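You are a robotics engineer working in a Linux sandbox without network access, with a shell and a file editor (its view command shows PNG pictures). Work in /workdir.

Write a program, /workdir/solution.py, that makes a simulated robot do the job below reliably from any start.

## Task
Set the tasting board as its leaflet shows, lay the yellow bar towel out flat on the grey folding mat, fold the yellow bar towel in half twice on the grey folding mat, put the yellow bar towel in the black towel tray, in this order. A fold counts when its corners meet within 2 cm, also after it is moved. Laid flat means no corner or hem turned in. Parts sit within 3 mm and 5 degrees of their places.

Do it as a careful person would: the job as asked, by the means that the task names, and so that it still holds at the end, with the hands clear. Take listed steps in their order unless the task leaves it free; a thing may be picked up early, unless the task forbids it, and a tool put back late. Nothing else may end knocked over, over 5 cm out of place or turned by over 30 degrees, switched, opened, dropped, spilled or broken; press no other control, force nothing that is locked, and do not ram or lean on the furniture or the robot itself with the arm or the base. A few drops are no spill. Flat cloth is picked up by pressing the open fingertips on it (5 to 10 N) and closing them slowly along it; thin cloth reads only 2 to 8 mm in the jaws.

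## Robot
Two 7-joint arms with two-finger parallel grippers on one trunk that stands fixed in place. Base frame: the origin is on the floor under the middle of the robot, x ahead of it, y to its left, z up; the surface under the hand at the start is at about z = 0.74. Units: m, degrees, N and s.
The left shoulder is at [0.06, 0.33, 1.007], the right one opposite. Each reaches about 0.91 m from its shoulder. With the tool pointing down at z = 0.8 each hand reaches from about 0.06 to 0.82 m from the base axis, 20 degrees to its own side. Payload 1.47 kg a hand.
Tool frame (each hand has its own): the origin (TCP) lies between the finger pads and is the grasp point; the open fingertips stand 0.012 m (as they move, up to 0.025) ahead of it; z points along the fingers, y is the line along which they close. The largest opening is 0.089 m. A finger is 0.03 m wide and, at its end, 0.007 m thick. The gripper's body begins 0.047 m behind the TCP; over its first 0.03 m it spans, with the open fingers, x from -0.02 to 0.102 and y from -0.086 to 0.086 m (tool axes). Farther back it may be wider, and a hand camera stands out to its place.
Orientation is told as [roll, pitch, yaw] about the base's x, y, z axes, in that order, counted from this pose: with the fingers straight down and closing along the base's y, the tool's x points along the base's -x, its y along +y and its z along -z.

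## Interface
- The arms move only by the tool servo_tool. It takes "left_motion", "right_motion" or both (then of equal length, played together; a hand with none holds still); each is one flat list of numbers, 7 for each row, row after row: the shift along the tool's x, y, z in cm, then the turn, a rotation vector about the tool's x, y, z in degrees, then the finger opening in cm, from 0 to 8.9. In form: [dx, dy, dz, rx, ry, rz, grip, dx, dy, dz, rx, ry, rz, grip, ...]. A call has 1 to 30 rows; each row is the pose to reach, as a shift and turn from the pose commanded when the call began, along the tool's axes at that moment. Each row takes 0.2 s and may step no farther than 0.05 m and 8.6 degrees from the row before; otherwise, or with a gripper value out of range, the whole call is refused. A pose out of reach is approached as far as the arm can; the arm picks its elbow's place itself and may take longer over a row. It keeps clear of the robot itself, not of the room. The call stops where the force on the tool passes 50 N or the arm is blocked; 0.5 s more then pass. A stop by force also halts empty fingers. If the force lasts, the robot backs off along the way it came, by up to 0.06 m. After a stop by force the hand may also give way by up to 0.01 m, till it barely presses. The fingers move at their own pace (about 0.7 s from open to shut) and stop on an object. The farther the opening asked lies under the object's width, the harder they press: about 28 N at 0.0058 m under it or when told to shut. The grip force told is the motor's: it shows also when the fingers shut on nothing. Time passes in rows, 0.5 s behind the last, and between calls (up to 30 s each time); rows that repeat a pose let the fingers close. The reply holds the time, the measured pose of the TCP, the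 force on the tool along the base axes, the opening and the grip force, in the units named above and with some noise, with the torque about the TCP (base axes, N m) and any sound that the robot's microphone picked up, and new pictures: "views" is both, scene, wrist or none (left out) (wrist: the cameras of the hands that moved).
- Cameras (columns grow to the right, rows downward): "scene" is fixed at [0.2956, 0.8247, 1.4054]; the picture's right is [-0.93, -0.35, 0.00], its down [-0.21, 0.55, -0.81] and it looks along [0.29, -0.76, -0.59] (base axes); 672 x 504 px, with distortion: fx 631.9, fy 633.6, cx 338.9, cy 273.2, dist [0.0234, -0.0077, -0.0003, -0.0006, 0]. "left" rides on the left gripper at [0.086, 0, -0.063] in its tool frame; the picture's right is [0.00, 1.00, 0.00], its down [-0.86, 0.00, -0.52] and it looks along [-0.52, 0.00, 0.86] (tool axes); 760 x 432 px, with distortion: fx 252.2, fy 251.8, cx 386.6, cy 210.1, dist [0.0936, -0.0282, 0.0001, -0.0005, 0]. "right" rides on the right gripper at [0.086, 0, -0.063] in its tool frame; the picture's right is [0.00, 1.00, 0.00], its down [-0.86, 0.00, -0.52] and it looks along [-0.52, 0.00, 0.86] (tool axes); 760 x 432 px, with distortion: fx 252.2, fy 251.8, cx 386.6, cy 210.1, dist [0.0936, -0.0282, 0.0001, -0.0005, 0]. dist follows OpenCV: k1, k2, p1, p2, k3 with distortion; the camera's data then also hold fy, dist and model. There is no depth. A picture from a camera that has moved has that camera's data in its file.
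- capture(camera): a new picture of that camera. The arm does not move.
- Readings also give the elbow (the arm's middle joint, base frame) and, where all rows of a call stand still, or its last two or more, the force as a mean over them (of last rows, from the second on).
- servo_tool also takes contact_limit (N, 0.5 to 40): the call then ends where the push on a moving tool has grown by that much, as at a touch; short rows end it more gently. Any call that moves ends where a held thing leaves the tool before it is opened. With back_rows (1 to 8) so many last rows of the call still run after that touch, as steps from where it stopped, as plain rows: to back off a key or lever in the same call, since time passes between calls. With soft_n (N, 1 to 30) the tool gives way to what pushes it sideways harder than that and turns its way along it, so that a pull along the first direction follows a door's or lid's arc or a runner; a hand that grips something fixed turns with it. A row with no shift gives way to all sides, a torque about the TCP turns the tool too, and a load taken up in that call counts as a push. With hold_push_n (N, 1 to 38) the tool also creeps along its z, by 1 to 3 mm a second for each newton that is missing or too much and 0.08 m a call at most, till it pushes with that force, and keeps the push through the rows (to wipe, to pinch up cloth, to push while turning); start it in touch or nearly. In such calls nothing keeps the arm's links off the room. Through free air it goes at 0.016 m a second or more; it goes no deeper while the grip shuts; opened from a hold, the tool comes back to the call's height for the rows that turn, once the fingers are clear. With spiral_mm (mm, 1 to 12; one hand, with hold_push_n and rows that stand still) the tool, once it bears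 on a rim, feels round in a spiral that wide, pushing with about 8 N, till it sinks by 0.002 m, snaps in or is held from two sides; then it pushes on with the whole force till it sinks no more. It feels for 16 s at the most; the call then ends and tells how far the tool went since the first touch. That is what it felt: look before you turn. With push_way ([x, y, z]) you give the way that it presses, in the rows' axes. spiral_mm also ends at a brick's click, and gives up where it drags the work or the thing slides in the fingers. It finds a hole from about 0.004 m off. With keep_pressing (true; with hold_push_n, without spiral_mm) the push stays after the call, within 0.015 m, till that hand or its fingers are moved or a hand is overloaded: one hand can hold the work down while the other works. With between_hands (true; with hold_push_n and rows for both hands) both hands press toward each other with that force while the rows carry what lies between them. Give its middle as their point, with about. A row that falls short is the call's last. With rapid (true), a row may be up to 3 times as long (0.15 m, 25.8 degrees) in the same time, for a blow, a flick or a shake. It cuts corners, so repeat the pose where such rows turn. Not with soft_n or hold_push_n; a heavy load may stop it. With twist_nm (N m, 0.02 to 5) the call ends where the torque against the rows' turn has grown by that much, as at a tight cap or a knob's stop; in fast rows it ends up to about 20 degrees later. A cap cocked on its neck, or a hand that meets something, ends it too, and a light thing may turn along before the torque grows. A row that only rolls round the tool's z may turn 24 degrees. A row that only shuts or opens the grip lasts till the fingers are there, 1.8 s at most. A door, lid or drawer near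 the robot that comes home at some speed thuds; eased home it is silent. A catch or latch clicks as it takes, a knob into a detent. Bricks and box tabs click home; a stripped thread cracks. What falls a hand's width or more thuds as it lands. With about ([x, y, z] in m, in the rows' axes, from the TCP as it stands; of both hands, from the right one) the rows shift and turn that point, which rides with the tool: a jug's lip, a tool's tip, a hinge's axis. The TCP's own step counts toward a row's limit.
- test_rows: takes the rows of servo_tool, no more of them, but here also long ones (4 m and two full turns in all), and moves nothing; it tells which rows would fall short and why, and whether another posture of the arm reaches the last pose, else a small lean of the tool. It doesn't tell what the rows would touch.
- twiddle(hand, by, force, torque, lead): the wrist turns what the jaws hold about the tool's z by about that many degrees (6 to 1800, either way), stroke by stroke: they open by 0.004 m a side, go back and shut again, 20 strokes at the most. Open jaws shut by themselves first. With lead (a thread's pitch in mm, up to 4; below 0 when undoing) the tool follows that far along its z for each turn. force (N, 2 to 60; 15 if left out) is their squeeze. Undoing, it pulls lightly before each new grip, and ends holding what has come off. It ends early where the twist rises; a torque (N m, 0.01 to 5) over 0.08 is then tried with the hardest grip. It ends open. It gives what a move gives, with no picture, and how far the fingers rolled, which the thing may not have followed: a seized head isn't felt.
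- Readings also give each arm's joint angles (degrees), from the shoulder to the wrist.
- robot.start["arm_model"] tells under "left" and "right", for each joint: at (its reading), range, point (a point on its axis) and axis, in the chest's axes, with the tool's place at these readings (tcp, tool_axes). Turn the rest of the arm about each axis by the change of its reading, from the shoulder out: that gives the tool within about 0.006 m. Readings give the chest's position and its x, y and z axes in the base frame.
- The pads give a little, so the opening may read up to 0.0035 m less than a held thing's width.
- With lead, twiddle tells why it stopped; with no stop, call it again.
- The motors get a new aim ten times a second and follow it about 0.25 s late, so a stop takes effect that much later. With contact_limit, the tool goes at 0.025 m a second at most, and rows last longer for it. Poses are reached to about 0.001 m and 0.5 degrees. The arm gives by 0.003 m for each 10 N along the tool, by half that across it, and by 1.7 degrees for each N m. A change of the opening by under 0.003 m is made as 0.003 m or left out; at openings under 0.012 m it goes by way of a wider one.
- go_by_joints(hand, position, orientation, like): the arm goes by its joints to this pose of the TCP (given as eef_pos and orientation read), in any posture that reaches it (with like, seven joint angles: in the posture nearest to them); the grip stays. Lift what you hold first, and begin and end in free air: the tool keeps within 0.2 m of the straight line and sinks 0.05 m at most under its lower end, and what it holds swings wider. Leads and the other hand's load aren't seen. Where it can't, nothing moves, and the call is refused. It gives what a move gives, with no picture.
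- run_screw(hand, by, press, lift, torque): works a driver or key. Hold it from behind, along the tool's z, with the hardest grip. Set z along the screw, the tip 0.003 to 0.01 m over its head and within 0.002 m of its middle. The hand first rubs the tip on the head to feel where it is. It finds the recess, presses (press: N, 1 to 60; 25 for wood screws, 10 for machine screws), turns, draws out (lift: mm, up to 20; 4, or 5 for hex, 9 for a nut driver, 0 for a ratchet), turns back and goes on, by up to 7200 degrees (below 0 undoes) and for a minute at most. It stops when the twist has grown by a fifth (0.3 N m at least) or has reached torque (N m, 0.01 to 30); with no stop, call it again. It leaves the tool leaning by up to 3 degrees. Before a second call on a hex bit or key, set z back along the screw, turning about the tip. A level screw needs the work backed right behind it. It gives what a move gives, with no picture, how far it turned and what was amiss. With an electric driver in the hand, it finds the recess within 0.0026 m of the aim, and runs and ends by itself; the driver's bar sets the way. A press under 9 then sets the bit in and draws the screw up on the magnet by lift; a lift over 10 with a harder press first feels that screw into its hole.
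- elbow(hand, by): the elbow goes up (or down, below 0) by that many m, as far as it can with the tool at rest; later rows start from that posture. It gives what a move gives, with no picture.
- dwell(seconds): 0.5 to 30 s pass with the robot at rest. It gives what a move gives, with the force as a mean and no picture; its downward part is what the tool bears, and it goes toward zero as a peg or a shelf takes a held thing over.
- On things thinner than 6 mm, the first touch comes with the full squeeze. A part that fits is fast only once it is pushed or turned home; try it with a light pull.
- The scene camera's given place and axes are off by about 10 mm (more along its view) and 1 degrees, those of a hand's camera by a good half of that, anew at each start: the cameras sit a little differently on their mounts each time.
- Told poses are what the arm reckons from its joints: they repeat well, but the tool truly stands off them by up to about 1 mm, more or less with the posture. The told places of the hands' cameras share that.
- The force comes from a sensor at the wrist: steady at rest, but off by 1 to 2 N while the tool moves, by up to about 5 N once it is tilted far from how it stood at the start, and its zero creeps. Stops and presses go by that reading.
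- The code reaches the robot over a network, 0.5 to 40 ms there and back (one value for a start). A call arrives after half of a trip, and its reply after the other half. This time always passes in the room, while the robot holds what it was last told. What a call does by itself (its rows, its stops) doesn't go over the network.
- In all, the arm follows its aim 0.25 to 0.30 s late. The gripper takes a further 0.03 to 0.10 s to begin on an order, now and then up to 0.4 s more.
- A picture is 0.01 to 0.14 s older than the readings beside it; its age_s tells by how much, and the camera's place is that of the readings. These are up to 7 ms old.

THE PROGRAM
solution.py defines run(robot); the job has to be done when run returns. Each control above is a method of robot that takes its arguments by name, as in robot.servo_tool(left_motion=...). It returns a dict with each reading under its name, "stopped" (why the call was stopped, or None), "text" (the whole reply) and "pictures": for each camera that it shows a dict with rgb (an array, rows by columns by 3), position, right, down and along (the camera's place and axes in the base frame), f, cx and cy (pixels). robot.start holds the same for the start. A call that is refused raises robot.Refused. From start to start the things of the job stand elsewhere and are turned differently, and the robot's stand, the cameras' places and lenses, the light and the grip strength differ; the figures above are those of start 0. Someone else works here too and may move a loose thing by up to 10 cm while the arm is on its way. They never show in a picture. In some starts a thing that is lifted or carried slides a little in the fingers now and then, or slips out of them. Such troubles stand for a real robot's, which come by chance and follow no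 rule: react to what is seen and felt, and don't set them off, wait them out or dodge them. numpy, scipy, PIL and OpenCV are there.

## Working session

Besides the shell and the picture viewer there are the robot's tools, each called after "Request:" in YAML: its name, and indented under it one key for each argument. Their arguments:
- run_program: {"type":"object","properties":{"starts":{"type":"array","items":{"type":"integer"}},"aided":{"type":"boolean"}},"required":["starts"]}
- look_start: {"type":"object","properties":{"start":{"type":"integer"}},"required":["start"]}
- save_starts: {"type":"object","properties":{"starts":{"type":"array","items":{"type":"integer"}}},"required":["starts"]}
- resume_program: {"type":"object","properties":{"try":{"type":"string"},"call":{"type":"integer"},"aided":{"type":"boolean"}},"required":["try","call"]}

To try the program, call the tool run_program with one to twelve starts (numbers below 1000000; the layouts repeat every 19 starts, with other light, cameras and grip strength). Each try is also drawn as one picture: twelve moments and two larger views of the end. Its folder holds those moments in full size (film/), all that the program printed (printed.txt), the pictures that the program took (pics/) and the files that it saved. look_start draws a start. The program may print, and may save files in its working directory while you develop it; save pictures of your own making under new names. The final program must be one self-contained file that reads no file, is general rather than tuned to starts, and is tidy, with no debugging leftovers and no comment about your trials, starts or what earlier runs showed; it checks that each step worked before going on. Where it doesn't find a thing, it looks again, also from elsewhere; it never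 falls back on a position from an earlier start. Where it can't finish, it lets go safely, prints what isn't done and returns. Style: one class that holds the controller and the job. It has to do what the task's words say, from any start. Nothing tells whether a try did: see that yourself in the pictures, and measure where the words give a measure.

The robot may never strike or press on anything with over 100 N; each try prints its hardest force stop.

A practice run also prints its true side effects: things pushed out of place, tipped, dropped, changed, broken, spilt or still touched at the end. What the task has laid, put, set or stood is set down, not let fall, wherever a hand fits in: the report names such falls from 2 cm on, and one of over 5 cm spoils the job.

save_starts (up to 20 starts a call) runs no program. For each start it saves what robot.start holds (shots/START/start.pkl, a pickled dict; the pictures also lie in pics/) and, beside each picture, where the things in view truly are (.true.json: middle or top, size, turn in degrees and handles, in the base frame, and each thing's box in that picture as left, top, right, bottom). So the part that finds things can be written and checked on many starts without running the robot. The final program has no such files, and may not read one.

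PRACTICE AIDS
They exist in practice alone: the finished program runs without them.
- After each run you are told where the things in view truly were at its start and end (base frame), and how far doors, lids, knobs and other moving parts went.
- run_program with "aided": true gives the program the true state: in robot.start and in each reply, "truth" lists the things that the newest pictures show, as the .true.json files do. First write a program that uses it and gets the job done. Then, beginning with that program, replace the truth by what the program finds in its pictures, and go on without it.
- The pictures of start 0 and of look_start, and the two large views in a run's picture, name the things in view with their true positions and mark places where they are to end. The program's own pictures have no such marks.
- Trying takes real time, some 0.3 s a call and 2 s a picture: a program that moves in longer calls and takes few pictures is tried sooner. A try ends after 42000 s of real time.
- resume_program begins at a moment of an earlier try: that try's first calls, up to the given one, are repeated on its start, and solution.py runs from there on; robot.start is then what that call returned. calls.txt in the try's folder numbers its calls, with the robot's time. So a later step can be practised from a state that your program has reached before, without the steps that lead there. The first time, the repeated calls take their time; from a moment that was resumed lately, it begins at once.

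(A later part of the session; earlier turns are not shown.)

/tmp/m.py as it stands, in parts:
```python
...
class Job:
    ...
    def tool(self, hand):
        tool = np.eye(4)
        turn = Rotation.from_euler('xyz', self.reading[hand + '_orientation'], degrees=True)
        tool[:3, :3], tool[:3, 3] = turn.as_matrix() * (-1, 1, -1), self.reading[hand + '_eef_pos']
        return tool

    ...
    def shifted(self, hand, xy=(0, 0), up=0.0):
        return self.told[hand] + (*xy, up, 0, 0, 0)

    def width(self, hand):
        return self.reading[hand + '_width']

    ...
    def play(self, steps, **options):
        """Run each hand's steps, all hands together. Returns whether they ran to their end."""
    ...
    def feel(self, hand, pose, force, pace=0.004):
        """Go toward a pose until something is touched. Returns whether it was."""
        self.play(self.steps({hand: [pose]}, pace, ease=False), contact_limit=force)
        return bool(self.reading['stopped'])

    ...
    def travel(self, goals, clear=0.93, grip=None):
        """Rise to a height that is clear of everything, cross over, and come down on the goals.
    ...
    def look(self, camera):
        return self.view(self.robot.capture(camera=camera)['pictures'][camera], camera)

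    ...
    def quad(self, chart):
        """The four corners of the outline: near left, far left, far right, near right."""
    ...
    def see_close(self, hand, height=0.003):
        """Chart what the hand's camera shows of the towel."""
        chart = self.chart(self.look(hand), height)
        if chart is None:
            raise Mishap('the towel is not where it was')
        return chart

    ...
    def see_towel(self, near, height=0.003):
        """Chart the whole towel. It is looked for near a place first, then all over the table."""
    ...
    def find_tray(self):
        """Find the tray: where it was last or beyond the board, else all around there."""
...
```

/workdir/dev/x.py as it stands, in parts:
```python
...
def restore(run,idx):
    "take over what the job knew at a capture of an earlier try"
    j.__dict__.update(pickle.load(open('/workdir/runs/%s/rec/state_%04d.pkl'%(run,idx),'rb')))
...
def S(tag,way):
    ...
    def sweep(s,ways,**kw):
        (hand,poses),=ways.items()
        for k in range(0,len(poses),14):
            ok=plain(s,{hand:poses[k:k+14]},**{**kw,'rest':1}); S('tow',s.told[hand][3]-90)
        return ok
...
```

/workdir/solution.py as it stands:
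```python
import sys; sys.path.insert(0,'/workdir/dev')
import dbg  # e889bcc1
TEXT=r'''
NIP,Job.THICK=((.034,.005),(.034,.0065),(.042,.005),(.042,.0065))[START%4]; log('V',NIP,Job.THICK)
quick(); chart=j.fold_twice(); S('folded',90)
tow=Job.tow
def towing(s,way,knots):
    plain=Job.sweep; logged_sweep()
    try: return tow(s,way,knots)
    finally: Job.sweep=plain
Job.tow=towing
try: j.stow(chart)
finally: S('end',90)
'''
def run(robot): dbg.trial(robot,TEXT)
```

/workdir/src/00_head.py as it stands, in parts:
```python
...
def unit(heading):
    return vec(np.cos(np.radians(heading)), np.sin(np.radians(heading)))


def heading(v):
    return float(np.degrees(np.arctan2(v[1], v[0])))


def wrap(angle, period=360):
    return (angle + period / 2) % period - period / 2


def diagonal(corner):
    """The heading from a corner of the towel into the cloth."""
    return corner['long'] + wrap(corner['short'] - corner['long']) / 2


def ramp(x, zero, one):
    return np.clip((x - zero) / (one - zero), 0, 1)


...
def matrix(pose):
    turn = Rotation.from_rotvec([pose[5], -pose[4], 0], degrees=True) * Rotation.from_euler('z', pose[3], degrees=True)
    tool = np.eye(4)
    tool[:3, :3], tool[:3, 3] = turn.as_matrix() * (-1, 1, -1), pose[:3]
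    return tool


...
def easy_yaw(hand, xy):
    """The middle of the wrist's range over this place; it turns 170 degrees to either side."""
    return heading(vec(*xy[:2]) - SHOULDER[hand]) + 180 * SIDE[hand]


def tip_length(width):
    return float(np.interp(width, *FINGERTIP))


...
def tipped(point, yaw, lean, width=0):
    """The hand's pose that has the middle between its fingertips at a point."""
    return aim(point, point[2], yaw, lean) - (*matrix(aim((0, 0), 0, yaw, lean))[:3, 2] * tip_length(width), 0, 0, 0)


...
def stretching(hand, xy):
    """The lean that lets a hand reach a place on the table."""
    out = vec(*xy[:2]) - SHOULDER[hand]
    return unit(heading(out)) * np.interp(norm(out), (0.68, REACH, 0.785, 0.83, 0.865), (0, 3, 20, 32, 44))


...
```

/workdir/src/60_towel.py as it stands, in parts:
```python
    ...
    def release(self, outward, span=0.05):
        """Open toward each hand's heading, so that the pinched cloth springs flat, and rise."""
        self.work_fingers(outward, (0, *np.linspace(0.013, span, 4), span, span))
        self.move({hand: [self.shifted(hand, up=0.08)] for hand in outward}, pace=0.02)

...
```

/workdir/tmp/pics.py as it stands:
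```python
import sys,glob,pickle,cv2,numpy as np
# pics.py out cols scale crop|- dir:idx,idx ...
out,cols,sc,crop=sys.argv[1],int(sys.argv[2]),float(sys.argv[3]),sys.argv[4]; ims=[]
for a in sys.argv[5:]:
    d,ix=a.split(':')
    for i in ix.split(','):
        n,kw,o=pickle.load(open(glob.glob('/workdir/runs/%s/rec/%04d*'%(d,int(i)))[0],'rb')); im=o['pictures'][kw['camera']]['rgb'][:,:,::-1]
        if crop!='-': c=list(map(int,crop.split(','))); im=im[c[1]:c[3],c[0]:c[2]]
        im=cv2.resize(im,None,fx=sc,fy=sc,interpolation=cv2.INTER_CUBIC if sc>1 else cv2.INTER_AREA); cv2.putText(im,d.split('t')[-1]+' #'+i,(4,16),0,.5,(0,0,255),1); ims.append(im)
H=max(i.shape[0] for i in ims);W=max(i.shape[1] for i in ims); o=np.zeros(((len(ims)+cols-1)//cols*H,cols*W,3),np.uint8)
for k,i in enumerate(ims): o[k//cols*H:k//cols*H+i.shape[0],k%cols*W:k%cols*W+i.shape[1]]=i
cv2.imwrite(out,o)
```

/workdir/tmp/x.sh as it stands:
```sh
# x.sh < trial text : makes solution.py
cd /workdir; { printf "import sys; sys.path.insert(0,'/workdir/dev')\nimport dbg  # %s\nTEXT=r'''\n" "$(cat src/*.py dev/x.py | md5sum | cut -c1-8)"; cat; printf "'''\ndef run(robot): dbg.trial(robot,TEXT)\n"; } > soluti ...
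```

```bash
cd /workdir && python tmp/pics.py tmp/a.png 3 0.75 - 117_start432:164,166,173,178,186,201 2>&1 | tail -3; grep -n "look\|S " runs/117_start432/log.txt | tail -22 | cut -c1-150
```

```text
    n,kw,o=pickle.load(open(glob.glob('/workdir/runs/%s/rec/%04d*'%(d,int(i)))[0],'rb')); im=o['pictures'][kw['camera']]['rgb'][:,:,::-1]
                                                                                                           ~~^^^^^^^^^^
KeyError: 'camera'
48:#122 look left [[290,-412,741],[554,-411,750],[559,-3,743],[295,-3,749]] top 750 open 1.0 d 264 264 409 408 489 483
49:#123 look right [[290,-412,741],[554,-411,750],[559,-3,743],[295,-3,749]] top 750 open 1.0 d 264 264 409 408 489 483
52:#134 look right [[483,-423,744],[488,-415,751],[484,-9,754],[484,-9,741]] top 758 open 0.52 d 11 13 414 406 414 406
54:#136 look left [[483,-423,744],[488,-415,751],[484,-9,754],[484,-9,741]] top 758 open 0.52 d 11 13 414 406 414 406
57:#153 look left [[474,-403,951],[483,-376,951],[488,-98,754],[489,-98,741]] top 954 open 0.37 d 28 13 370 340 363 348
59:#163 look right [[488,-95,752],[491,-99,749],[491,-93,748],[491,-94,741]] top 767 open 0.27 d 5 7 11 6 5 9
61:#164 S folded [490 -95 747] al [ 0 -4  2  1] lat [ 2 -1 -1 -1] z [12  9  8  1] max 11 w 88.3 88.7 F [ 0.  -0.1  0.3] tray [0, 0]
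62:#168 look left [[488,-95,752],[491,-99,749],[491,-93,748],[491,-94,741]] top 767 open 0.27 d 5 7 11 6 5 9
64:#170 look left [[488,-95,752],[491,-99,749],[491,-93,748],[491,-94,741]] top 767 open 0.27 d 5 7 11 6 5 9
66:#176 S tow [ 544 -118  764] al [-19   1   7  11] lat [ 6  5 -5 -6] z [47 21 23  4] max 54 w 4.0 44.5 F [-0.6  0.3  0.3] tray [0.674, 0.256]
67:#178 S tow [ 602 -129  766] al [-15   0   4  11] lat [ 3  6 -5 -5] z [44 27 28  3] max 48 w 4.0 44.5 F [-0.6  0.1  0.3] tray [0.674, 0.256]
68:#180 S tow [ 655 -104  769] al [-16   0   4  13] lat [ 3  7 -4 -6] z [47 32 34  3] max 53 w 4.0 44.5 F [-0.4 -0.2 -0.1] tray [0.674, 0.256]
69:#182 S tow [700 -41 773] al [-18   0   4  14] lat [ 4  7 -5 -5] z [52 38 40  3] max 59 w 4.0 44.5 F [-0.4  0.   0.1] tray [0.674, 0.256]
70:#184 S tow [725  26 787] al [-20   0   3  18] lat [ 5  7 -4 -9] z [69 56 59  3] max 77 w 4.0 44.5 F [-0.2  0.   0.3] tray [0.674, 0.256]
71:#186 S tow [736 100 796] al [-17   4   8   4] lat [  9  10  -1 -19] z [82 68 71  1] max 88 w 4.0 44.5 F [-0.5  0.   0.1] tray [0.674, 0.256]
72:#188 S tow [744 169 791] al [ -7  14  18 -25] lat [ 12  13   4 -29] z [70 56 60 18] max 68 w 4.0 44.5 F [-0.4 -0.2  0.4] tray [0.674, 0.256]
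73:#190 S tow [746 236 775] al [ -4  18  22 -37] lat [ 11  13   2 -26] z [52 38 42  6] max 74 w 4.0 44.5 F [-0.2  0.3  0. ] tray [0.674, 0.256]
74:#192 S tow [749 304 771] al [  0  20  24 -43] lat [ 12  11   1 -24] z [48 32 36  6] max 76 w 4.0 44.5 F [-0.5 -0.4  0.8] tray [0.674, 0.256]
75:#194 S tow [749 314 769] al [ -1  20  24 -43] lat [ 13  11   1 -24] z [47 29 33  6] max 76 w 4.0 44.5 F [-0.4 -0.5  1.3] tray [0.674, 0.256]
77:#198 look left [[751,349,754],[749,343,747],[757,345,745],[770,269,746]] top 765 open 0.29 d 9 77 82 8 11 76
78:#200 look left [[751,349,754],[749,343,747],[757,345,745],[770,269,746]] top 765 open 0.29 d 9 77 82 8 11 76
80:#201 S end [757 326 748] al [ 22  17  18 -57] lat [  6   8   0 -13] z [14  7  5  6] max 82 w 88.7 88.7 F [-1.  -0.6  0.9] tray [0.674, 0.256]
```

```bash
cd /workdir && python tmp/pics.py tmp/a.png 3 0.75 - 117_start432:163,170,176,182,186,200 2>&1 | tail -3
```

```text
(no output)
```

View /workdir/tmp/a.png

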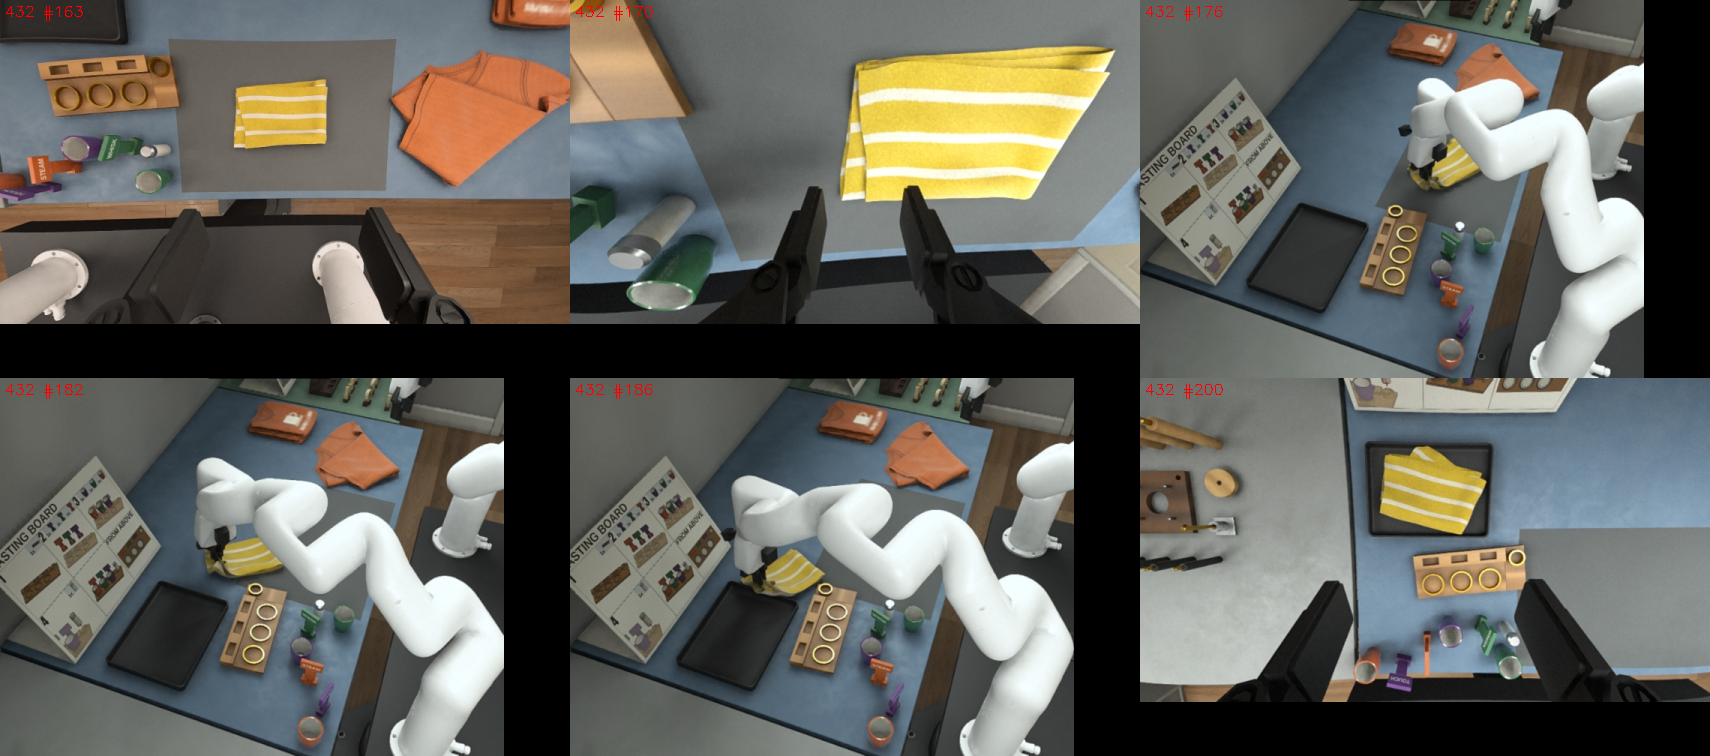

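```bash
cd /workdir && cat >> dev/x.py <<'E'
def straddle(tip,inward,depth=.022,span=.085,force=4,show=True,pin=0,follow=0):
    yaw=easy_yaw(LEFT,tip)+wrap(inward-easy_yaw(LEFT,tip))
    def f(w,up,d=0): return tipped(vec(*tip+(depth+d)*unit(inward),TABLE+up),yaw,(0,0),w)
    j.travel({**REST,LEFT:f(span,.08)},grip=span)
    tip=j.tip(j.see_close(LEFT,.006),tip,inward,.04); log('tip',tip*1000)
    if pin:
        p=vec(*tip+pin*unit(inward),TABLE); g=lambda up:tipped(p+(0,0,up),easy_yaw(RIGHT,p)+wrap(inward+180-easy_yaw(RIGHT,p)),-30*unit(inward),0)
        j.travel({RIGHT:g(.03)},grip=0); j.feel(RIGHT,g(-.01),3)
    j.go(LEFT,f(span,.015)); j.feel(LEFT,f(span,-.02),2); up=j.told[LEFT][2]-f(span,0)[2]
    W=[span,*np.linspace(span,.013,14),0,0,0]; log('up',up*1000)
    for a,b in ((0,6),(6,10),(10,14),(14,18)) if show else ((0,18),):
        j.play({LEFT:[(f(w,up,follow*(span-w)/span),w) for w in W[a:b]]},hold_push_n=force)
        if show: j.look(LEFT)
    S('pinched',inward+180)
    if pin: j.go(RIGHT,j.shifted(RIGHT,.03*unit(inward),.06)); j.travel({RIGHT:REST[RIGHT]})
    return yaw
E
sh tmp/x.sh <<'E'
restore('117_start432',163)
for pin in (0,.11):
    chart=j.see_towel(vec(.43,-.2),.01); c=j.quad(chart)[1]; inward=diagonal(c); log(c)
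    straddle(c['tip'],inward,pin=pin)
    j.go(LEFT,j.shifted(LEFT,-.02*unit(inward),.01),pace=.005,rest=1); S('tug',inward+180); j.look(LEFT)
    if j.width(LEFT)>.002:
        j.go(LEFT,j.shifted(LEFT,-.03*unit(inward),.04),pace=.01,rest=1); S('lift',inward+180); j.look(LEFT)
        j.go(LEFT,j.shifted(LEFT,-.03*unit(inward),-.04),pace=.01,rest=1); S('down',inward+180)
    j.release({LEFT:None},.06); S('released',inward+180); j.look(LEFT)
E
```

```text
(no output)
```

Request:
resume_program:
  try: "117_start432"
  call: 163
  aided: true

```text
start 432: the program ran to its end; ended at 468 s after 62 calls; force stops 0; side effects: none; picture: runs/118_start432/film.png
truly, at the start (base frame, m): tasting board middle [0.489, 0.162, 0.752], turned -85.0 degrees; orange tasting cup middle [0.283, 0.397, 0.766], turned -84.0 degrees; orange name sign middle [0.321, 0.263, 0.78], turned 1.0 degrees; green tasting cup middle [0.29, 0.081, 0.766], turned 174.0 degrees; green name sign middle [0.362, 0.133, 0.78], turned 158.0 degrees; purple tasting cup middle [0.359, 0.21, 0.766], turned 85.0 degrees; purple name sign middle [0.273, 0.32, 0.78], turned -104.0 degrees; cocoa shaker middle [0.353, 0.076, 0.769], turned -56.0 degrees; yellow bar towel middle [0.676, -0.088, 0.744], its own corners [[0.638, 0.101, 0.741], [0.703, -0.044, 0.743], [0.692, -0.173, 0.743], [0.632, 0.033, 0.742]], 44% lying open; grey folding mat top [0.42, -0.2, 0.74], turned 90.0 degrees; black towel tray inside top [0.67, 0.255, 0.744], turned 90.0 degrees; black towel tray middle [0.67, 0.255, 0.752], turned -90.0 degrees
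truly, at the end (base frame, m): tasting board middle [0.489, 0.162, 0.752], turned -85.0 degrees; orange tasting cup middle [0.283, 0.397, 0.766], turned -84.0 degrees; orange name sign middle [0.321, 0.263, 0.78], turned 1.0 degrees; green tasting cup middle [0.29, 0.081, 0.766], turned 174.0 degrees; green name sign middle [0.362, 0.133, 0.78], turned 158.0 degrees; purple tasting cup middle [0.359, 0.21, 0.766], turned 85.0 degrees; purple name sign middle [0.273, 0.32, 0.78], turned -104.0 degrees; cocoa shaker middle [0.353, 0.076, 0.769], turned -56.0 degrees; yellow bar towel middle [0.526, -0.057, 0.751], its own corners [[0.593, 0.025, 0.764], [0.589, 0.022, 0.765], [0.592, 0.035, 0.759], [0.581, 0.021, 0.745]], 22% lying open; grey folding mat top [0.42, -0.2, 0.74], turned 90.0 degrees; black towel tray inside top [0.674, 0.256, 0.744], turned 89.0 degrees; black towel tray middle [0.674, 0.256, 0.752], turned -91.0 degrees; orange t-shirt middle [0.41, -0.605, 0.749], its own corners (two of the hem, then the upper outer ends) [[0.438, -0.589, 0.748], [0.516, -0.511, 0.755], [0.49, -0.829, 0.741], [0.511, -0.538, 0.748]], the middle of its top edge [0.534, -0.574, 0.742], 46% lying open; leaflet middle [0.935, 0.198, 0.873], turned -91.0 degrees
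```

```bash
cd /workdir; cut -c1-190 runs/118_start432/log.txt
```

```text
#2 look right [[488,-95,752],[491,-99,749],[491,-93,748],[491,-94,741]] top 767 open 0.27 d 5 7 11 6 5 9
{'tip': array([ 0.49 , -0.095]), 'long': -84.74003649652514, 'short': 175.98654926210077, 'blunt': np.float64(-0.0007819517441321113), 'score': np.float64(1.0), 'on top': False}
#5 look left [[488,-95,752],[491,-99,749],[491,-93,748],[491,-94,741]] top 767 open 0.27 d 5 7 11 6 5 9
tip [492.732 -93.237]
up 1.732
#9 look left [[482,-93,755],[486,-98,750],[485,-92,750],[490,-96,741]] top 767 open 0.26 d 8 11 16 6 5 10
#11 look left [[489,-100,756],[489,-104,754],[490,-94,755],[487,-94,742]] top 768 open 0.25 d 4 13 15 10 6 15
#13 look left [[491,-104,770],[487,-105,750],[484,-90,760],[485,-95,741]] top 780 open 0.23 d 20 19 30 18 18 13
#15 look left [[490,-100,771],[485,-105,753],[490,-93,764],[493,-93,751]] top 782 open 0.22 d 19 13 21 17 9 14
#16 S pinched [489 -98 760] al [-1 -8  4  6] lat [-2 -2  3  1] z [31 13 24 11] max 21 w 6.5 84.7 F [-0.2 -0.1  4. ] tray [0.674, 0.256]
#18 S tug [502 -83 768] al [-1 -8  4  6] lat [-2 -2  3  1] z [39 21 32 19] max 21 w 6.5 84.7 F [-0.7 -0.3  0.2] tray [0.674, 0.256]
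#19 look left [[503,-85,779],[498,-90,761],[503,-78,772],[506,-78,759]] top 789 open 0.23 d 19 13 21 17 9 14
#21 S lift [524 -62 808] al [-1 -8  3  5] lat [-1 -3  3  1] z [80 61 72 59] max 22 w 6.5 84.7 F [-0.4  0.   0.1] tray [0.674, 0.256]
#22 look left [[524,-63,820],[520,-69,801],[524,-57,812],[527,-57,799]] top 830 open 0.21 d 20 13 22 16 9 14
#24 S down [546 -40 768] al [-1 -8  4  6] lat [-2 -2  3  1] z [39 21 32 19] max 21 w 6.5 84.7 F [-0.5 -0.3  0.4] tray [0.674, 0.256]
#27 S released [541 -22 750] al [ 1 -5  4  0] lat [ 0  3 -1 -2] z [14 12 12  1] max 13 w 59.7 84.7 F [-0.3  0.3  0. ] tray [0.674, 0.256]
#28 look left [[542,-21,754],[535,-23,752],[545,-19,752],[543,-23,741]] top 765 open 0.26 d 7 11 13 10 4 13
#31 look right [[542,-21,754],[535,-23,752],[545,-19,752],[543,-23,741]] top 765 open 0.26 d 7 11 13 10 4 13
{'tip': array([ 0.544, -0.02 ]), 'long': -85.87148418571459, 'short': 178.32404201903645, 'blunt': np.float64(-0.0007805931830049042), 'score': np.float64(1.0), 'on top': False}
#34 look left [[542,-21,754],[535,-23,752],[545,-19,752],[543,-23,741]] top 765 open 0.26 d 7 11 13 10 4 13
tip [543.884 -22.056]
up 0.832
#40 look left [[545,-26,759],[538,-28,753],[551,-27,755],[547,-31,742]] top 767 open 0.26 d 9 14 17 13 7 14
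#42 look left [[543,-31,757],[538,-32,758],[545,-26,754],[537,-31,741]] top 770 open 0.25 d 5 16 17 10 6 17
#44 look left [[531,-31,759],[536,-35,762],[533,-23,752],[524,-32,741]] top 777 open 0.24 d 7 16 19 15 10 24
#46 look left [[526,-37,758],[533,-34,760],[539,-24,756],[528,-35,741]] top 780 open 0.23 d 7 21 17 12 18 19
#47 S pinched [532 -32 754] al [-7  0 11 -4] lat [ 1 -2  0  1] z [18 20 16  1] max 21 w 6.8 0.0 F [-0.2  0.3  3.5] tray [0.674, 0.256]
#52 S tug [546 -18 761] al [-7  0 11 -4] lat [ 1 -2  0  1] z [26 28 23  8] max 21 w 6.8 0.0 F [-0.5  0.1  0. ] tray [0.674, 0.256]
#53 look left [[540,-23,766],[547,-20,768],[553,-10,763],[542,-21,748]] top 788 open 0.22 d 7 21 18 12 18 20
#55 S lift [566   4 802] al [-7  0 12 -4] lat [ 1 -2  1  1] z [67 68 64 48] max 22 w 6.8 0.0 F [-0.7  0.1 -0.2] tray [0.674, 0.256]
#56 look left [[561,-1,807],[568,2,808],[574,13,804],[563,1,788]] top 828 open 0.2 d 7 22 19 13 19 20
#58 S down [587  25 762] al [-7  0 12 -5] lat [ 1 -3  1  1] z [27 28 24  9] max 22 w 6.8 0.0 F [-0.5 -0.1  0. ] tray [0.674, 0.256]
#61 S released [589  26 758] al [ 2 -3  9 -9] lat [-4 -3  4  2] z [24 25 19  5] max 22 w 59.7 0.0 F [-0.6  0.1 -0.1] tray [0.674, 0.256]
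#62 look left [[593,25,764],[589,22,765],[592,35,759],[581,21,745]] top 782 open 0.22 d 5 22 22 14 11 21
```

```bash
cd /workdir && python tmp/pics.py tmp/a.png 4 0.75 100,0,660,432 118_start432:5,9,11,13,15,22,28,31,44,46,56,62
```

```text
(no output)
```

View /workdir/tmp/a.png

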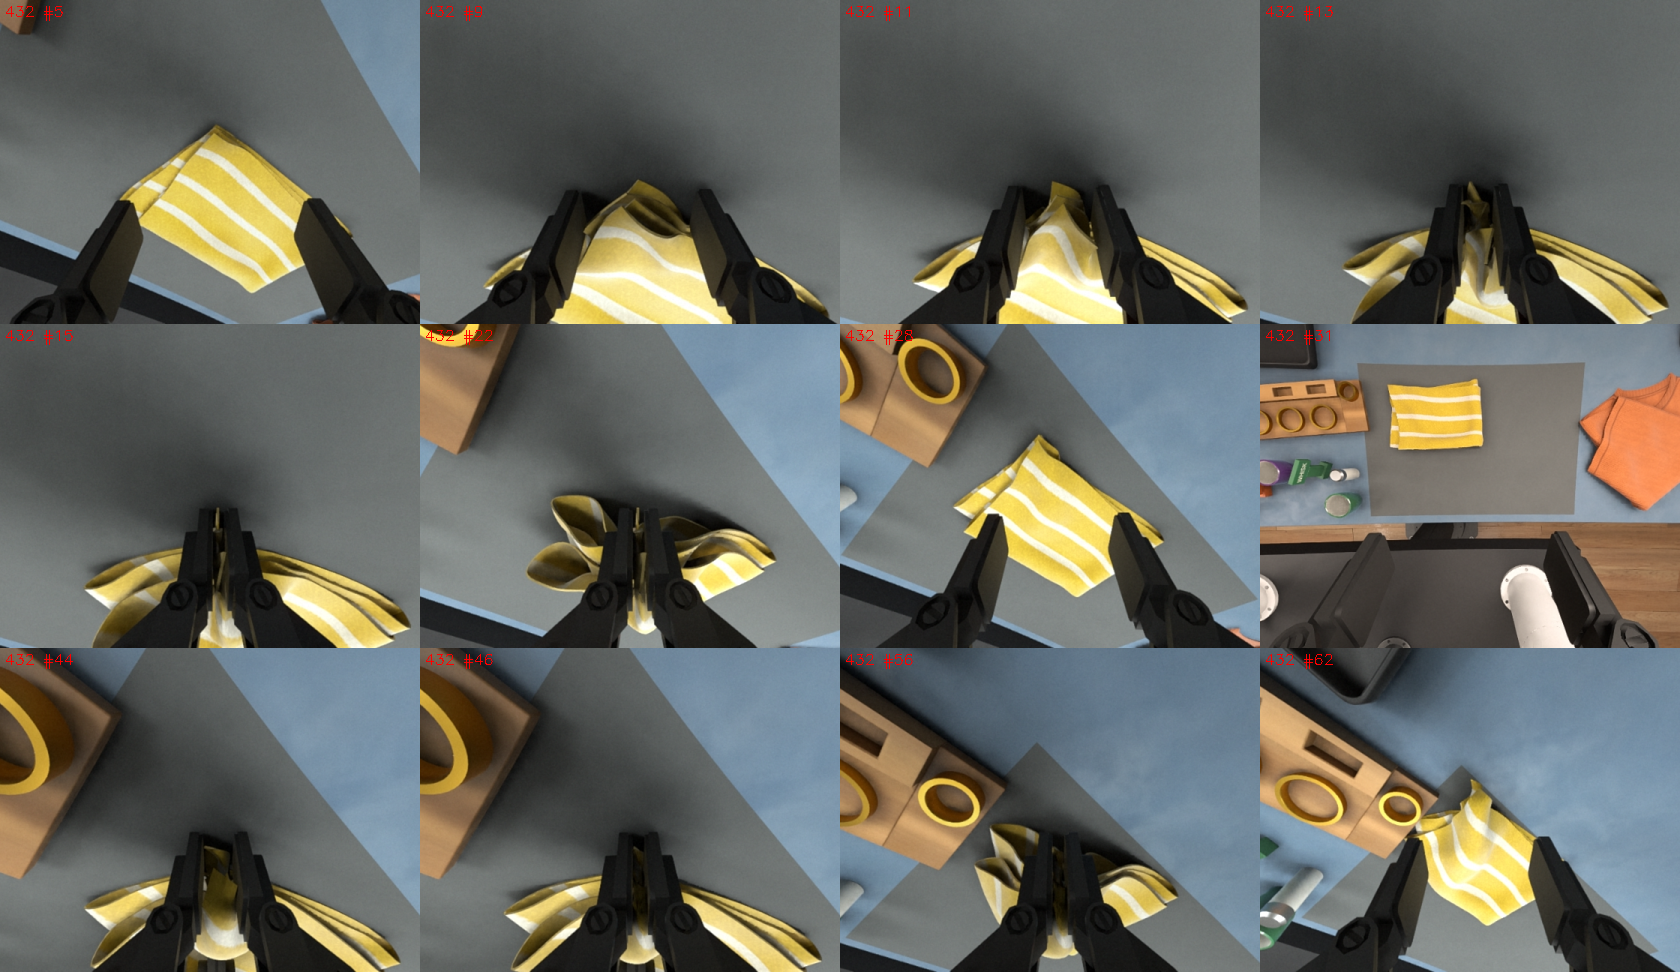

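```bash
cd /workdir && cat >> dev/x.py <<'E'
def hang_lay(inward,slope=((.17,.26),(.15,.19),(.09,.12),(.035,.05),(0,.012)),pitch=0,show=True):
    yaw0=j.told[LEFT][3]; tool=matrix(j.told[LEFT]); p0=tool[:3,3]+tool[:3,2]*tip_length(0)
    turn=wrap(heading(j.tray[:2,1])-90,180); back=turn-123.6; yaw=yaw0+wrap(back-yaw0)
    G=j.tray[:2,3]+.045*unit(turn)+.085*unit(turn+90)
    def at(xy,up,yaw,way): return tipped(vec(*xy,TABLE+up),yaw,stretching(LEFT,xy)+pitch*ramp(up,.03,.22)*unit(way))
    j.sweep({LEFT:[at(p0[:2]+d*unit(inward),u,yaw0,inward) for d,u in ((.01,.05),(.06,.16),(.1,.27),(.1,.33))]},pace=.02,rest=3); S('hung',inward+180)
    if show: j.travel({RIGHT:aim(p0[:2]+(-.1,-.36),.93,-270+0,(0,55))},grip=OPEN); j.look(RIGHT); j.travel({RIGHT:REST[RIGHT]})
    way=[at(G+d*unit(back),u,yaw,back) for d,u in slope]
    j.sweep({LEFT:[at(G+slope[0][0]*unit(back),.33,yaw,back),way[0]]},pace=.02,rest=3); S('over',back+180)
    for w in way[1:]:
        j.sweep({LEFT:[w]},pace=.015,rest=1); S('lay',back+180)
    j.look(LEFT); j.release({LEFT:None},.05); S('released',90); j.look(LEFT)
E
sh tmp/x.sh <<'E'
restore('117_start432',163)
j.find_tray(); chart=j.see_towel(vec(.43,-.2),.01); c=j.quad(chart)[1]; inward=diagonal(c)
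straddle(c['tip'],inward,show=False)
hang_lay(inward)
j.see_towel(j.tray[:2,3],.012)
E
```

```text
(no output)
```

Request:
resume_program:
  try: "117_start432"
  call: 163
  aided: true

```text
start 432: the program ran to its end; ended at 445 s after 39 calls; force stops 0; side effects: none; picture: runs/119_start432/film.png
truly, at the start (base frame, m): tasting board middle [0.489, 0.162, 0.752], turned -85.0 degrees; orange tasting cup middle [0.283, 0.397, 0.766], turned -84.0 degrees; orange name sign middle [0.321, 0.263, 0.78], turned 1.0 degrees; green tasting cup middle [0.29, 0.081, 0.766], turned 174.0 degrees; green name sign middle [0.362, 0.133, 0.78], turned 158.0 degrees; purple tasting cup middle [0.359, 0.21, 0.766], turned 85.0 degrees; purple name sign middle [0.273, 0.32, 0.78], turned -104.0 degrees; cocoa shaker middle [0.353, 0.076, 0.769], turned -56.0 degrees; yellow bar towel middle [0.676, -0.088, 0.744], its own corners [[0.638, 0.101, 0.741], [0.703, -0.044, 0.743], [0.692, -0.173, 0.743], [0.632, 0.033, 0.742]], 44% lying open; grey folding mat top [0.42, -0.2, 0.74], turned 90.0 degrees; black towel tray inside top [0.67, 0.255, 0.744], turned 90.0 degrees; black towel tray middle [0.67, 0.255, 0.752], turned -90.0 degrees
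truly, at the end (base frame, m): tasting board middle [0.489, 0.162, 0.752], turned -85.0 degrees; orange tasting cup middle [0.283, 0.397, 0.766], turned -84.0 degrees; orange name sign middle [0.321, 0.263, 0.78], turned 1.0 degrees; green tasting cup middle [0.29, 0.081, 0.766], turned 174.0 degrees; green name sign middle [0.362, 0.133, 0.78], turned 158.0 degrees; purple tasting cup middle [0.359, 0.21, 0.766], turned 85.0 degrees; purple name sign middle [0.273, 0.32, 0.78], turned -104.0 degrees; cocoa shaker middle [0.353, 0.076, 0.769], turned -56.0 degrees; yellow bar towel middle [0.664, 0.273, 0.759], its own corners [[0.731, 0.355, 0.795], [0.73, 0.351, 0.774], [0.733, 0.362, 0.765], [0.736, 0.346, 0.758]], 20% lying open; grey folding mat top [0.42, -0.2, 0.74], turned 90.0 degrees; black towel tray inside top [0.674, 0.256, 0.744], turned 89.0 degrees; orange t-shirt middle [0.41, -0.605, 0.749], its own corners (two of the hem, then the upper outer ends) [[0.438, -0.589, 0.748], [0.516, -0.511, 0.755], [0.49, -0.829, 0.741], [0.511, -0.538, 0.748]], the middle of its top edge [0.534, -0.574, 0.742], 46% lying open; black towel tray middle [0.674, 0.256, 0.752], turned -91.0 degrees
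```

```bash
cd /workdir && cut -c1-190 runs/119_start432/log.txt; python tmp/pics.py tmp/a.png 4 0.62 - 119_start432:$(grep -o '^#[0-9]* \(S\|look\)' runs/119_start432/log.txt | tr -dc '0-9\n' | tail -12 | paste -sd,)
```

```text
#4 look left [[488,-95,752],[491,-99,749],[491,-93,748],[491,-94,741]] top 767 open 0.27 d 5 7 11 6 5 9
#8 look right [[488,-95,752],[491,-99,749],[491,-93,748],[491,-94,741]] top 767 open 0.27 d 5 7 11 6 5 9
#11 look left [[488,-95,752],[491,-99,749],[491,-93,748],[491,-94,741]] top 767 open 0.27 d 5 7 11 6 5 9
tip [492.732 -93.237]
up 1.332
#15 S pinched [487 -98 768] al [-6 -4  4  6] lat [ 5 -1  1 -5] z [48 26 15 21] max 34 w 6.8 84.7 F [-0.2  0.2  3.3] tray [0.674, 0.256]
#17 S hung [ 414 -170 1096] al [-6 -4  4  6] lat [ 4 -1  1 -4] z [376 355 344 349] max 33 w 6.8 84.7 F [-0.3  0.1  0.1] tray [0.674, 0.256]
#19 look right [[407,-171,1116],[412,-173,1095],[416,-167,1084],[421,-169,1089]] top 1116 open 0.11 d 21 7 30 13 33 11
#23 S over [ 631  213 1028] al [-6 -3  4  6] lat [ 4  0  1 -4] z [309 286 276 281] max 34 w 6.8 88.7 F [-0.4  0.1  0. ] tray [0.674, 0.256]
#25 S lay [643 230 957] al [-6 -3  3  6] lat [ 4  0  1 -5] z [238 216 205 210] max 34 w 6.8 88.7 F [-0.4 -0.1  0.2] tray [0.674, 0.256]
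#27 S lay [677 279 887] al [-6 -3  4  5] lat [ 4 -1  1 -5] z [168 146 135 140] max 34 w 6.8 88.7 F [-0.5  0.3  0.3] tray [0.674, 0.256]
#29 S lay [708 325 817] al [-6 -3  4  6] lat [ 4  0  1 -4] z [98 76 65 70] max 34 w 6.8 88.7 F [-0.4 -0.1  0.4] tray [0.674, 0.256]
#31 S lay [728 354 780] al [-6 -3  4  6] lat [ 4 -1  0 -4] z [61 39 28 33] max 34 w 6.8 88.7 F [-0.7  0.   0.5] tray [0.674, 0.256]
#32 look left [[721,351,801],[727,351,779],[730,357,768],[735,356,773]] top 801 open 0.19 d 22 7 31 12 34 11
#35 S released [732 354 773] al [ 1 -3  8 -8] lat [ 1  2 -1 -4] z [55 34 25 18] max 38 w 50.0 88.7 F [-0.1 -0.1  0.1] tray [0.674, 0.256]
#36 look left [[731,355,795],[730,351,774],[733,362,765],[736,346,758]] top 795 open 0.2 d 21 17 38 14 30 17
#39 look left [[731,355,795],[730,351,774],[733,362,765],[736,346,758]] top 795 open 0.2 d 21 17 38 14 30 17
```

View /workdir/tmp/a.png

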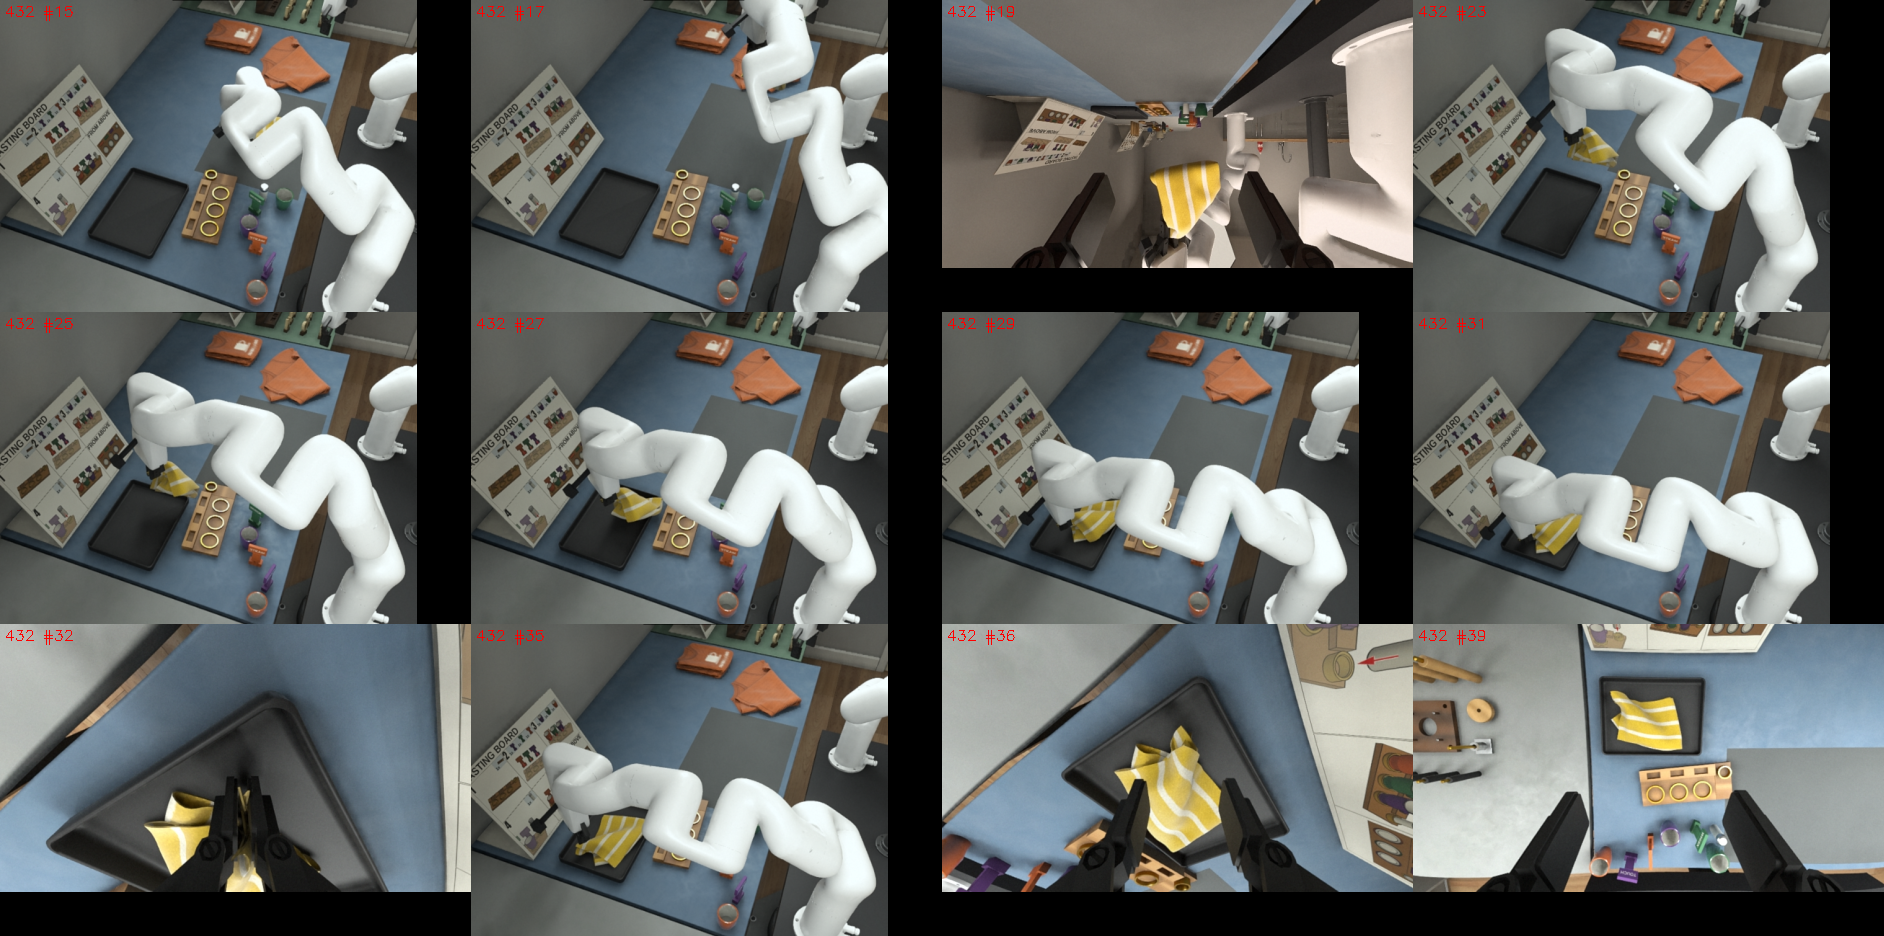

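```bash
cd /workdir && tail -6 runs/119_start432/calls.txt; head -3 runs/119_start432/calls.txt; cat >> dev/x.py <<'E'
def smooth(tip,inward,depth=.055,force=3,w0=.03,w1=.05):
    yaw=easy_yaw(LEFT,tip)+wrap(inward-easy_yaw(LEFT,tip)); xy=tip+depth*unit(inward)
    def f(w,up): return tipped(vec(*xy,TABLE+.004+up),yaw,stretching(LEFT,xy),w)
    j.travel({LEFT:f(w0,.06)},grip=w0,clear=0)
    j.play({LEFT:[(f(w,u),w) for w,u in np.linspace((w0,.05),(w1,.014),6)]}); j.feel(LEFT,f(w1,-.01),2); up=j.told[LEFT][2]-f(w1,0)[2]; log('up',up*1000); j.look(LEFT)
    j.play({LEFT:[(f(w,up),w) for w in (w1,*np.linspace(w1,OPEN,9),OPEN)]},hold_push_n=force); j.look(LEFT)
    j.go(LEFT,j.shifted(LEFT,up=.07),pace=.02); S('smoothed',90); j.look(LEFT)
def pat(tip,inward,depth=.012,force=5,start=.04):
    yaw=easy_yaw(LEFT,tip)+wrap(inward-easy_yaw(LEFT,tip))
    def f(d,up): xy=tip+d*unit(inward); return tipped(vec(*xy,TABLE+.004+up),yaw,stretching(LEFT,xy),0)
    j.travel({LEFT:f(start,.06)},grip=0,clear=0); j.go(LEFT,f(start,.016),f(depth,.012),pace=.008); j.feel(LEFT,f(depth,-.01),force)
    j.go(LEFT,j.shifted(LEFT,up=.07),pace=.02); S('patted',90); j.look(LEFT)
E
sh tmp/x.sh <<'E'
restore('119_start432',36)
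tip=vec(.732,.354)
smooth(tip,-124.6)
pat(tip,-124.6)
j.see_towel(j.tray[:2,3],.012)
E
```

```text
197 439.6 s servo_tool
198 439.6 s capture
199 439.6 s capture
200 443.1 s servo_tool
201 445.4 s go_by_joints
202 445.4 s capture
1 6.9 s servo_tool
2 7.7 s servo_tool
3 9.1 s go_by_joints
```

Request:
resume_program:
  try: "119_start432"
  call: 199
  aided: true

```text
start 432: the program ran to its end; ended at 464 s after 18 calls; force stops 0; side effects: none; picture: runs/120_start432/film.png
truly, at the start (base frame, m): tasting board middle [0.489, 0.162, 0.752], turned -85.0 degrees; orange tasting cup middle [0.283, 0.397, 0.766], turned -84.0 degrees; orange name sign middle [0.321, 0.263, 0.78], turned 1.0 degrees; green tasting cup middle [0.29, 0.081, 0.766], turned 174.0 degrees; green name sign middle [0.362, 0.133, 0.78], turned 158.0 degrees; purple tasting cup middle [0.359, 0.21, 0.766], turned 85.0 degrees; purple name sign middle [0.273, 0.32, 0.78], turned -104.0 degrees; cocoa shaker middle [0.353, 0.076, 0.769], turned -56.0 degrees; yellow bar towel middle [0.676, -0.088, 0.744], its own corners [[0.638, 0.101, 0.741], [0.703, -0.044, 0.743], [0.692, -0.173, 0.743], [0.632, 0.033, 0.742]], 44% lying open; grey folding mat top [0.42, -0.2, 0.74], turned 90.0 degrees; black towel tray inside top [0.67, 0.255, 0.744], turned 90.0 degrees; black towel tray middle [0.67, 0.255, 0.752], turned -90.0 degrees
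truly, at the end (base frame, m): tasting board middle [0.489, 0.162, 0.752], turned -85.0 degrees; orange tasting cup middle [0.283, 0.397, 0.766], turned -84.0 degrees; orange name sign middle [0.321, 0.263, 0.78], turned 1.0 degrees; green tasting cup middle [0.29, 0.081, 0.766], turned 174.0 degrees; green name sign middle [0.362, 0.133, 0.78], turned 158.0 degrees; purple tasting cup middle [0.359, 0.21, 0.766], turned 85.0 degrees; purple name sign middle [0.273, 0.32, 0.78], turned -104.0 degrees; cocoa shaker middle [0.353, 0.076, 0.769], turned -56.0 degrees; yellow bar towel middle [0.658, 0.28, 0.755], its own corners [[0.713, 0.379, 0.764], [0.716, 0.37, 0.748], [0.722, 0.378, 0.745], [0.738, 0.351, 0.745]], 24% lying open; grey folding mat top [0.42, -0.2, 0.74], turned 90.0 degrees; black towel tray inside top [0.674, 0.256, 0.744], turned 89.0 degrees; orange t-shirt middle [0.41, -0.605, 0.749], its own corners (two of the hem, then the upper outer ends) [[0.438, -0.589, 0.748], [0.516, -0.511, 0.755], [0.49, -0.829, 0.741], [0.511, -0.538, 0.748]], the middle of its top edge [0.534, -0.574, 0.742], 46% lying open; black towel tray middle [0.674, 0.256, 0.752], turned -91.0 degrees
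```

```bash
cd /workdir && cat > tmp/sh.sh <<'E'
# sh.sh RUN cols scale n [kind] : log and the last n pictures
cd /workdir; d=$(basename runs/$1_*); grep -v ' look ' runs/$d/log.txt | sed 's/ F \[.*//' | cut -c1-170
python tmp/pics.py tmp/a.png $2 $3 100,0,660,432 $d:$(grep -o "^#[0-9]* ${5:-look}" runs/$d/log.txt | tr -dc '0-9\n' | tail -$4 | paste -sd,)
E
sh tmp/sh.sh 120 3 .8 6
```

```text
up 6.1
#8 S smoothed [720 368 753] al [ 10   0   7 -17] lat [ 12   6  -2 -15] z [28 12  5  5] max 44 w 88.7 88.7
#14 S patted [722 370 750] al [ 10   0   9 -19] lat [  9   6   0 -16] z [24  8  5  5] max 42 w 0.0 88.7
```

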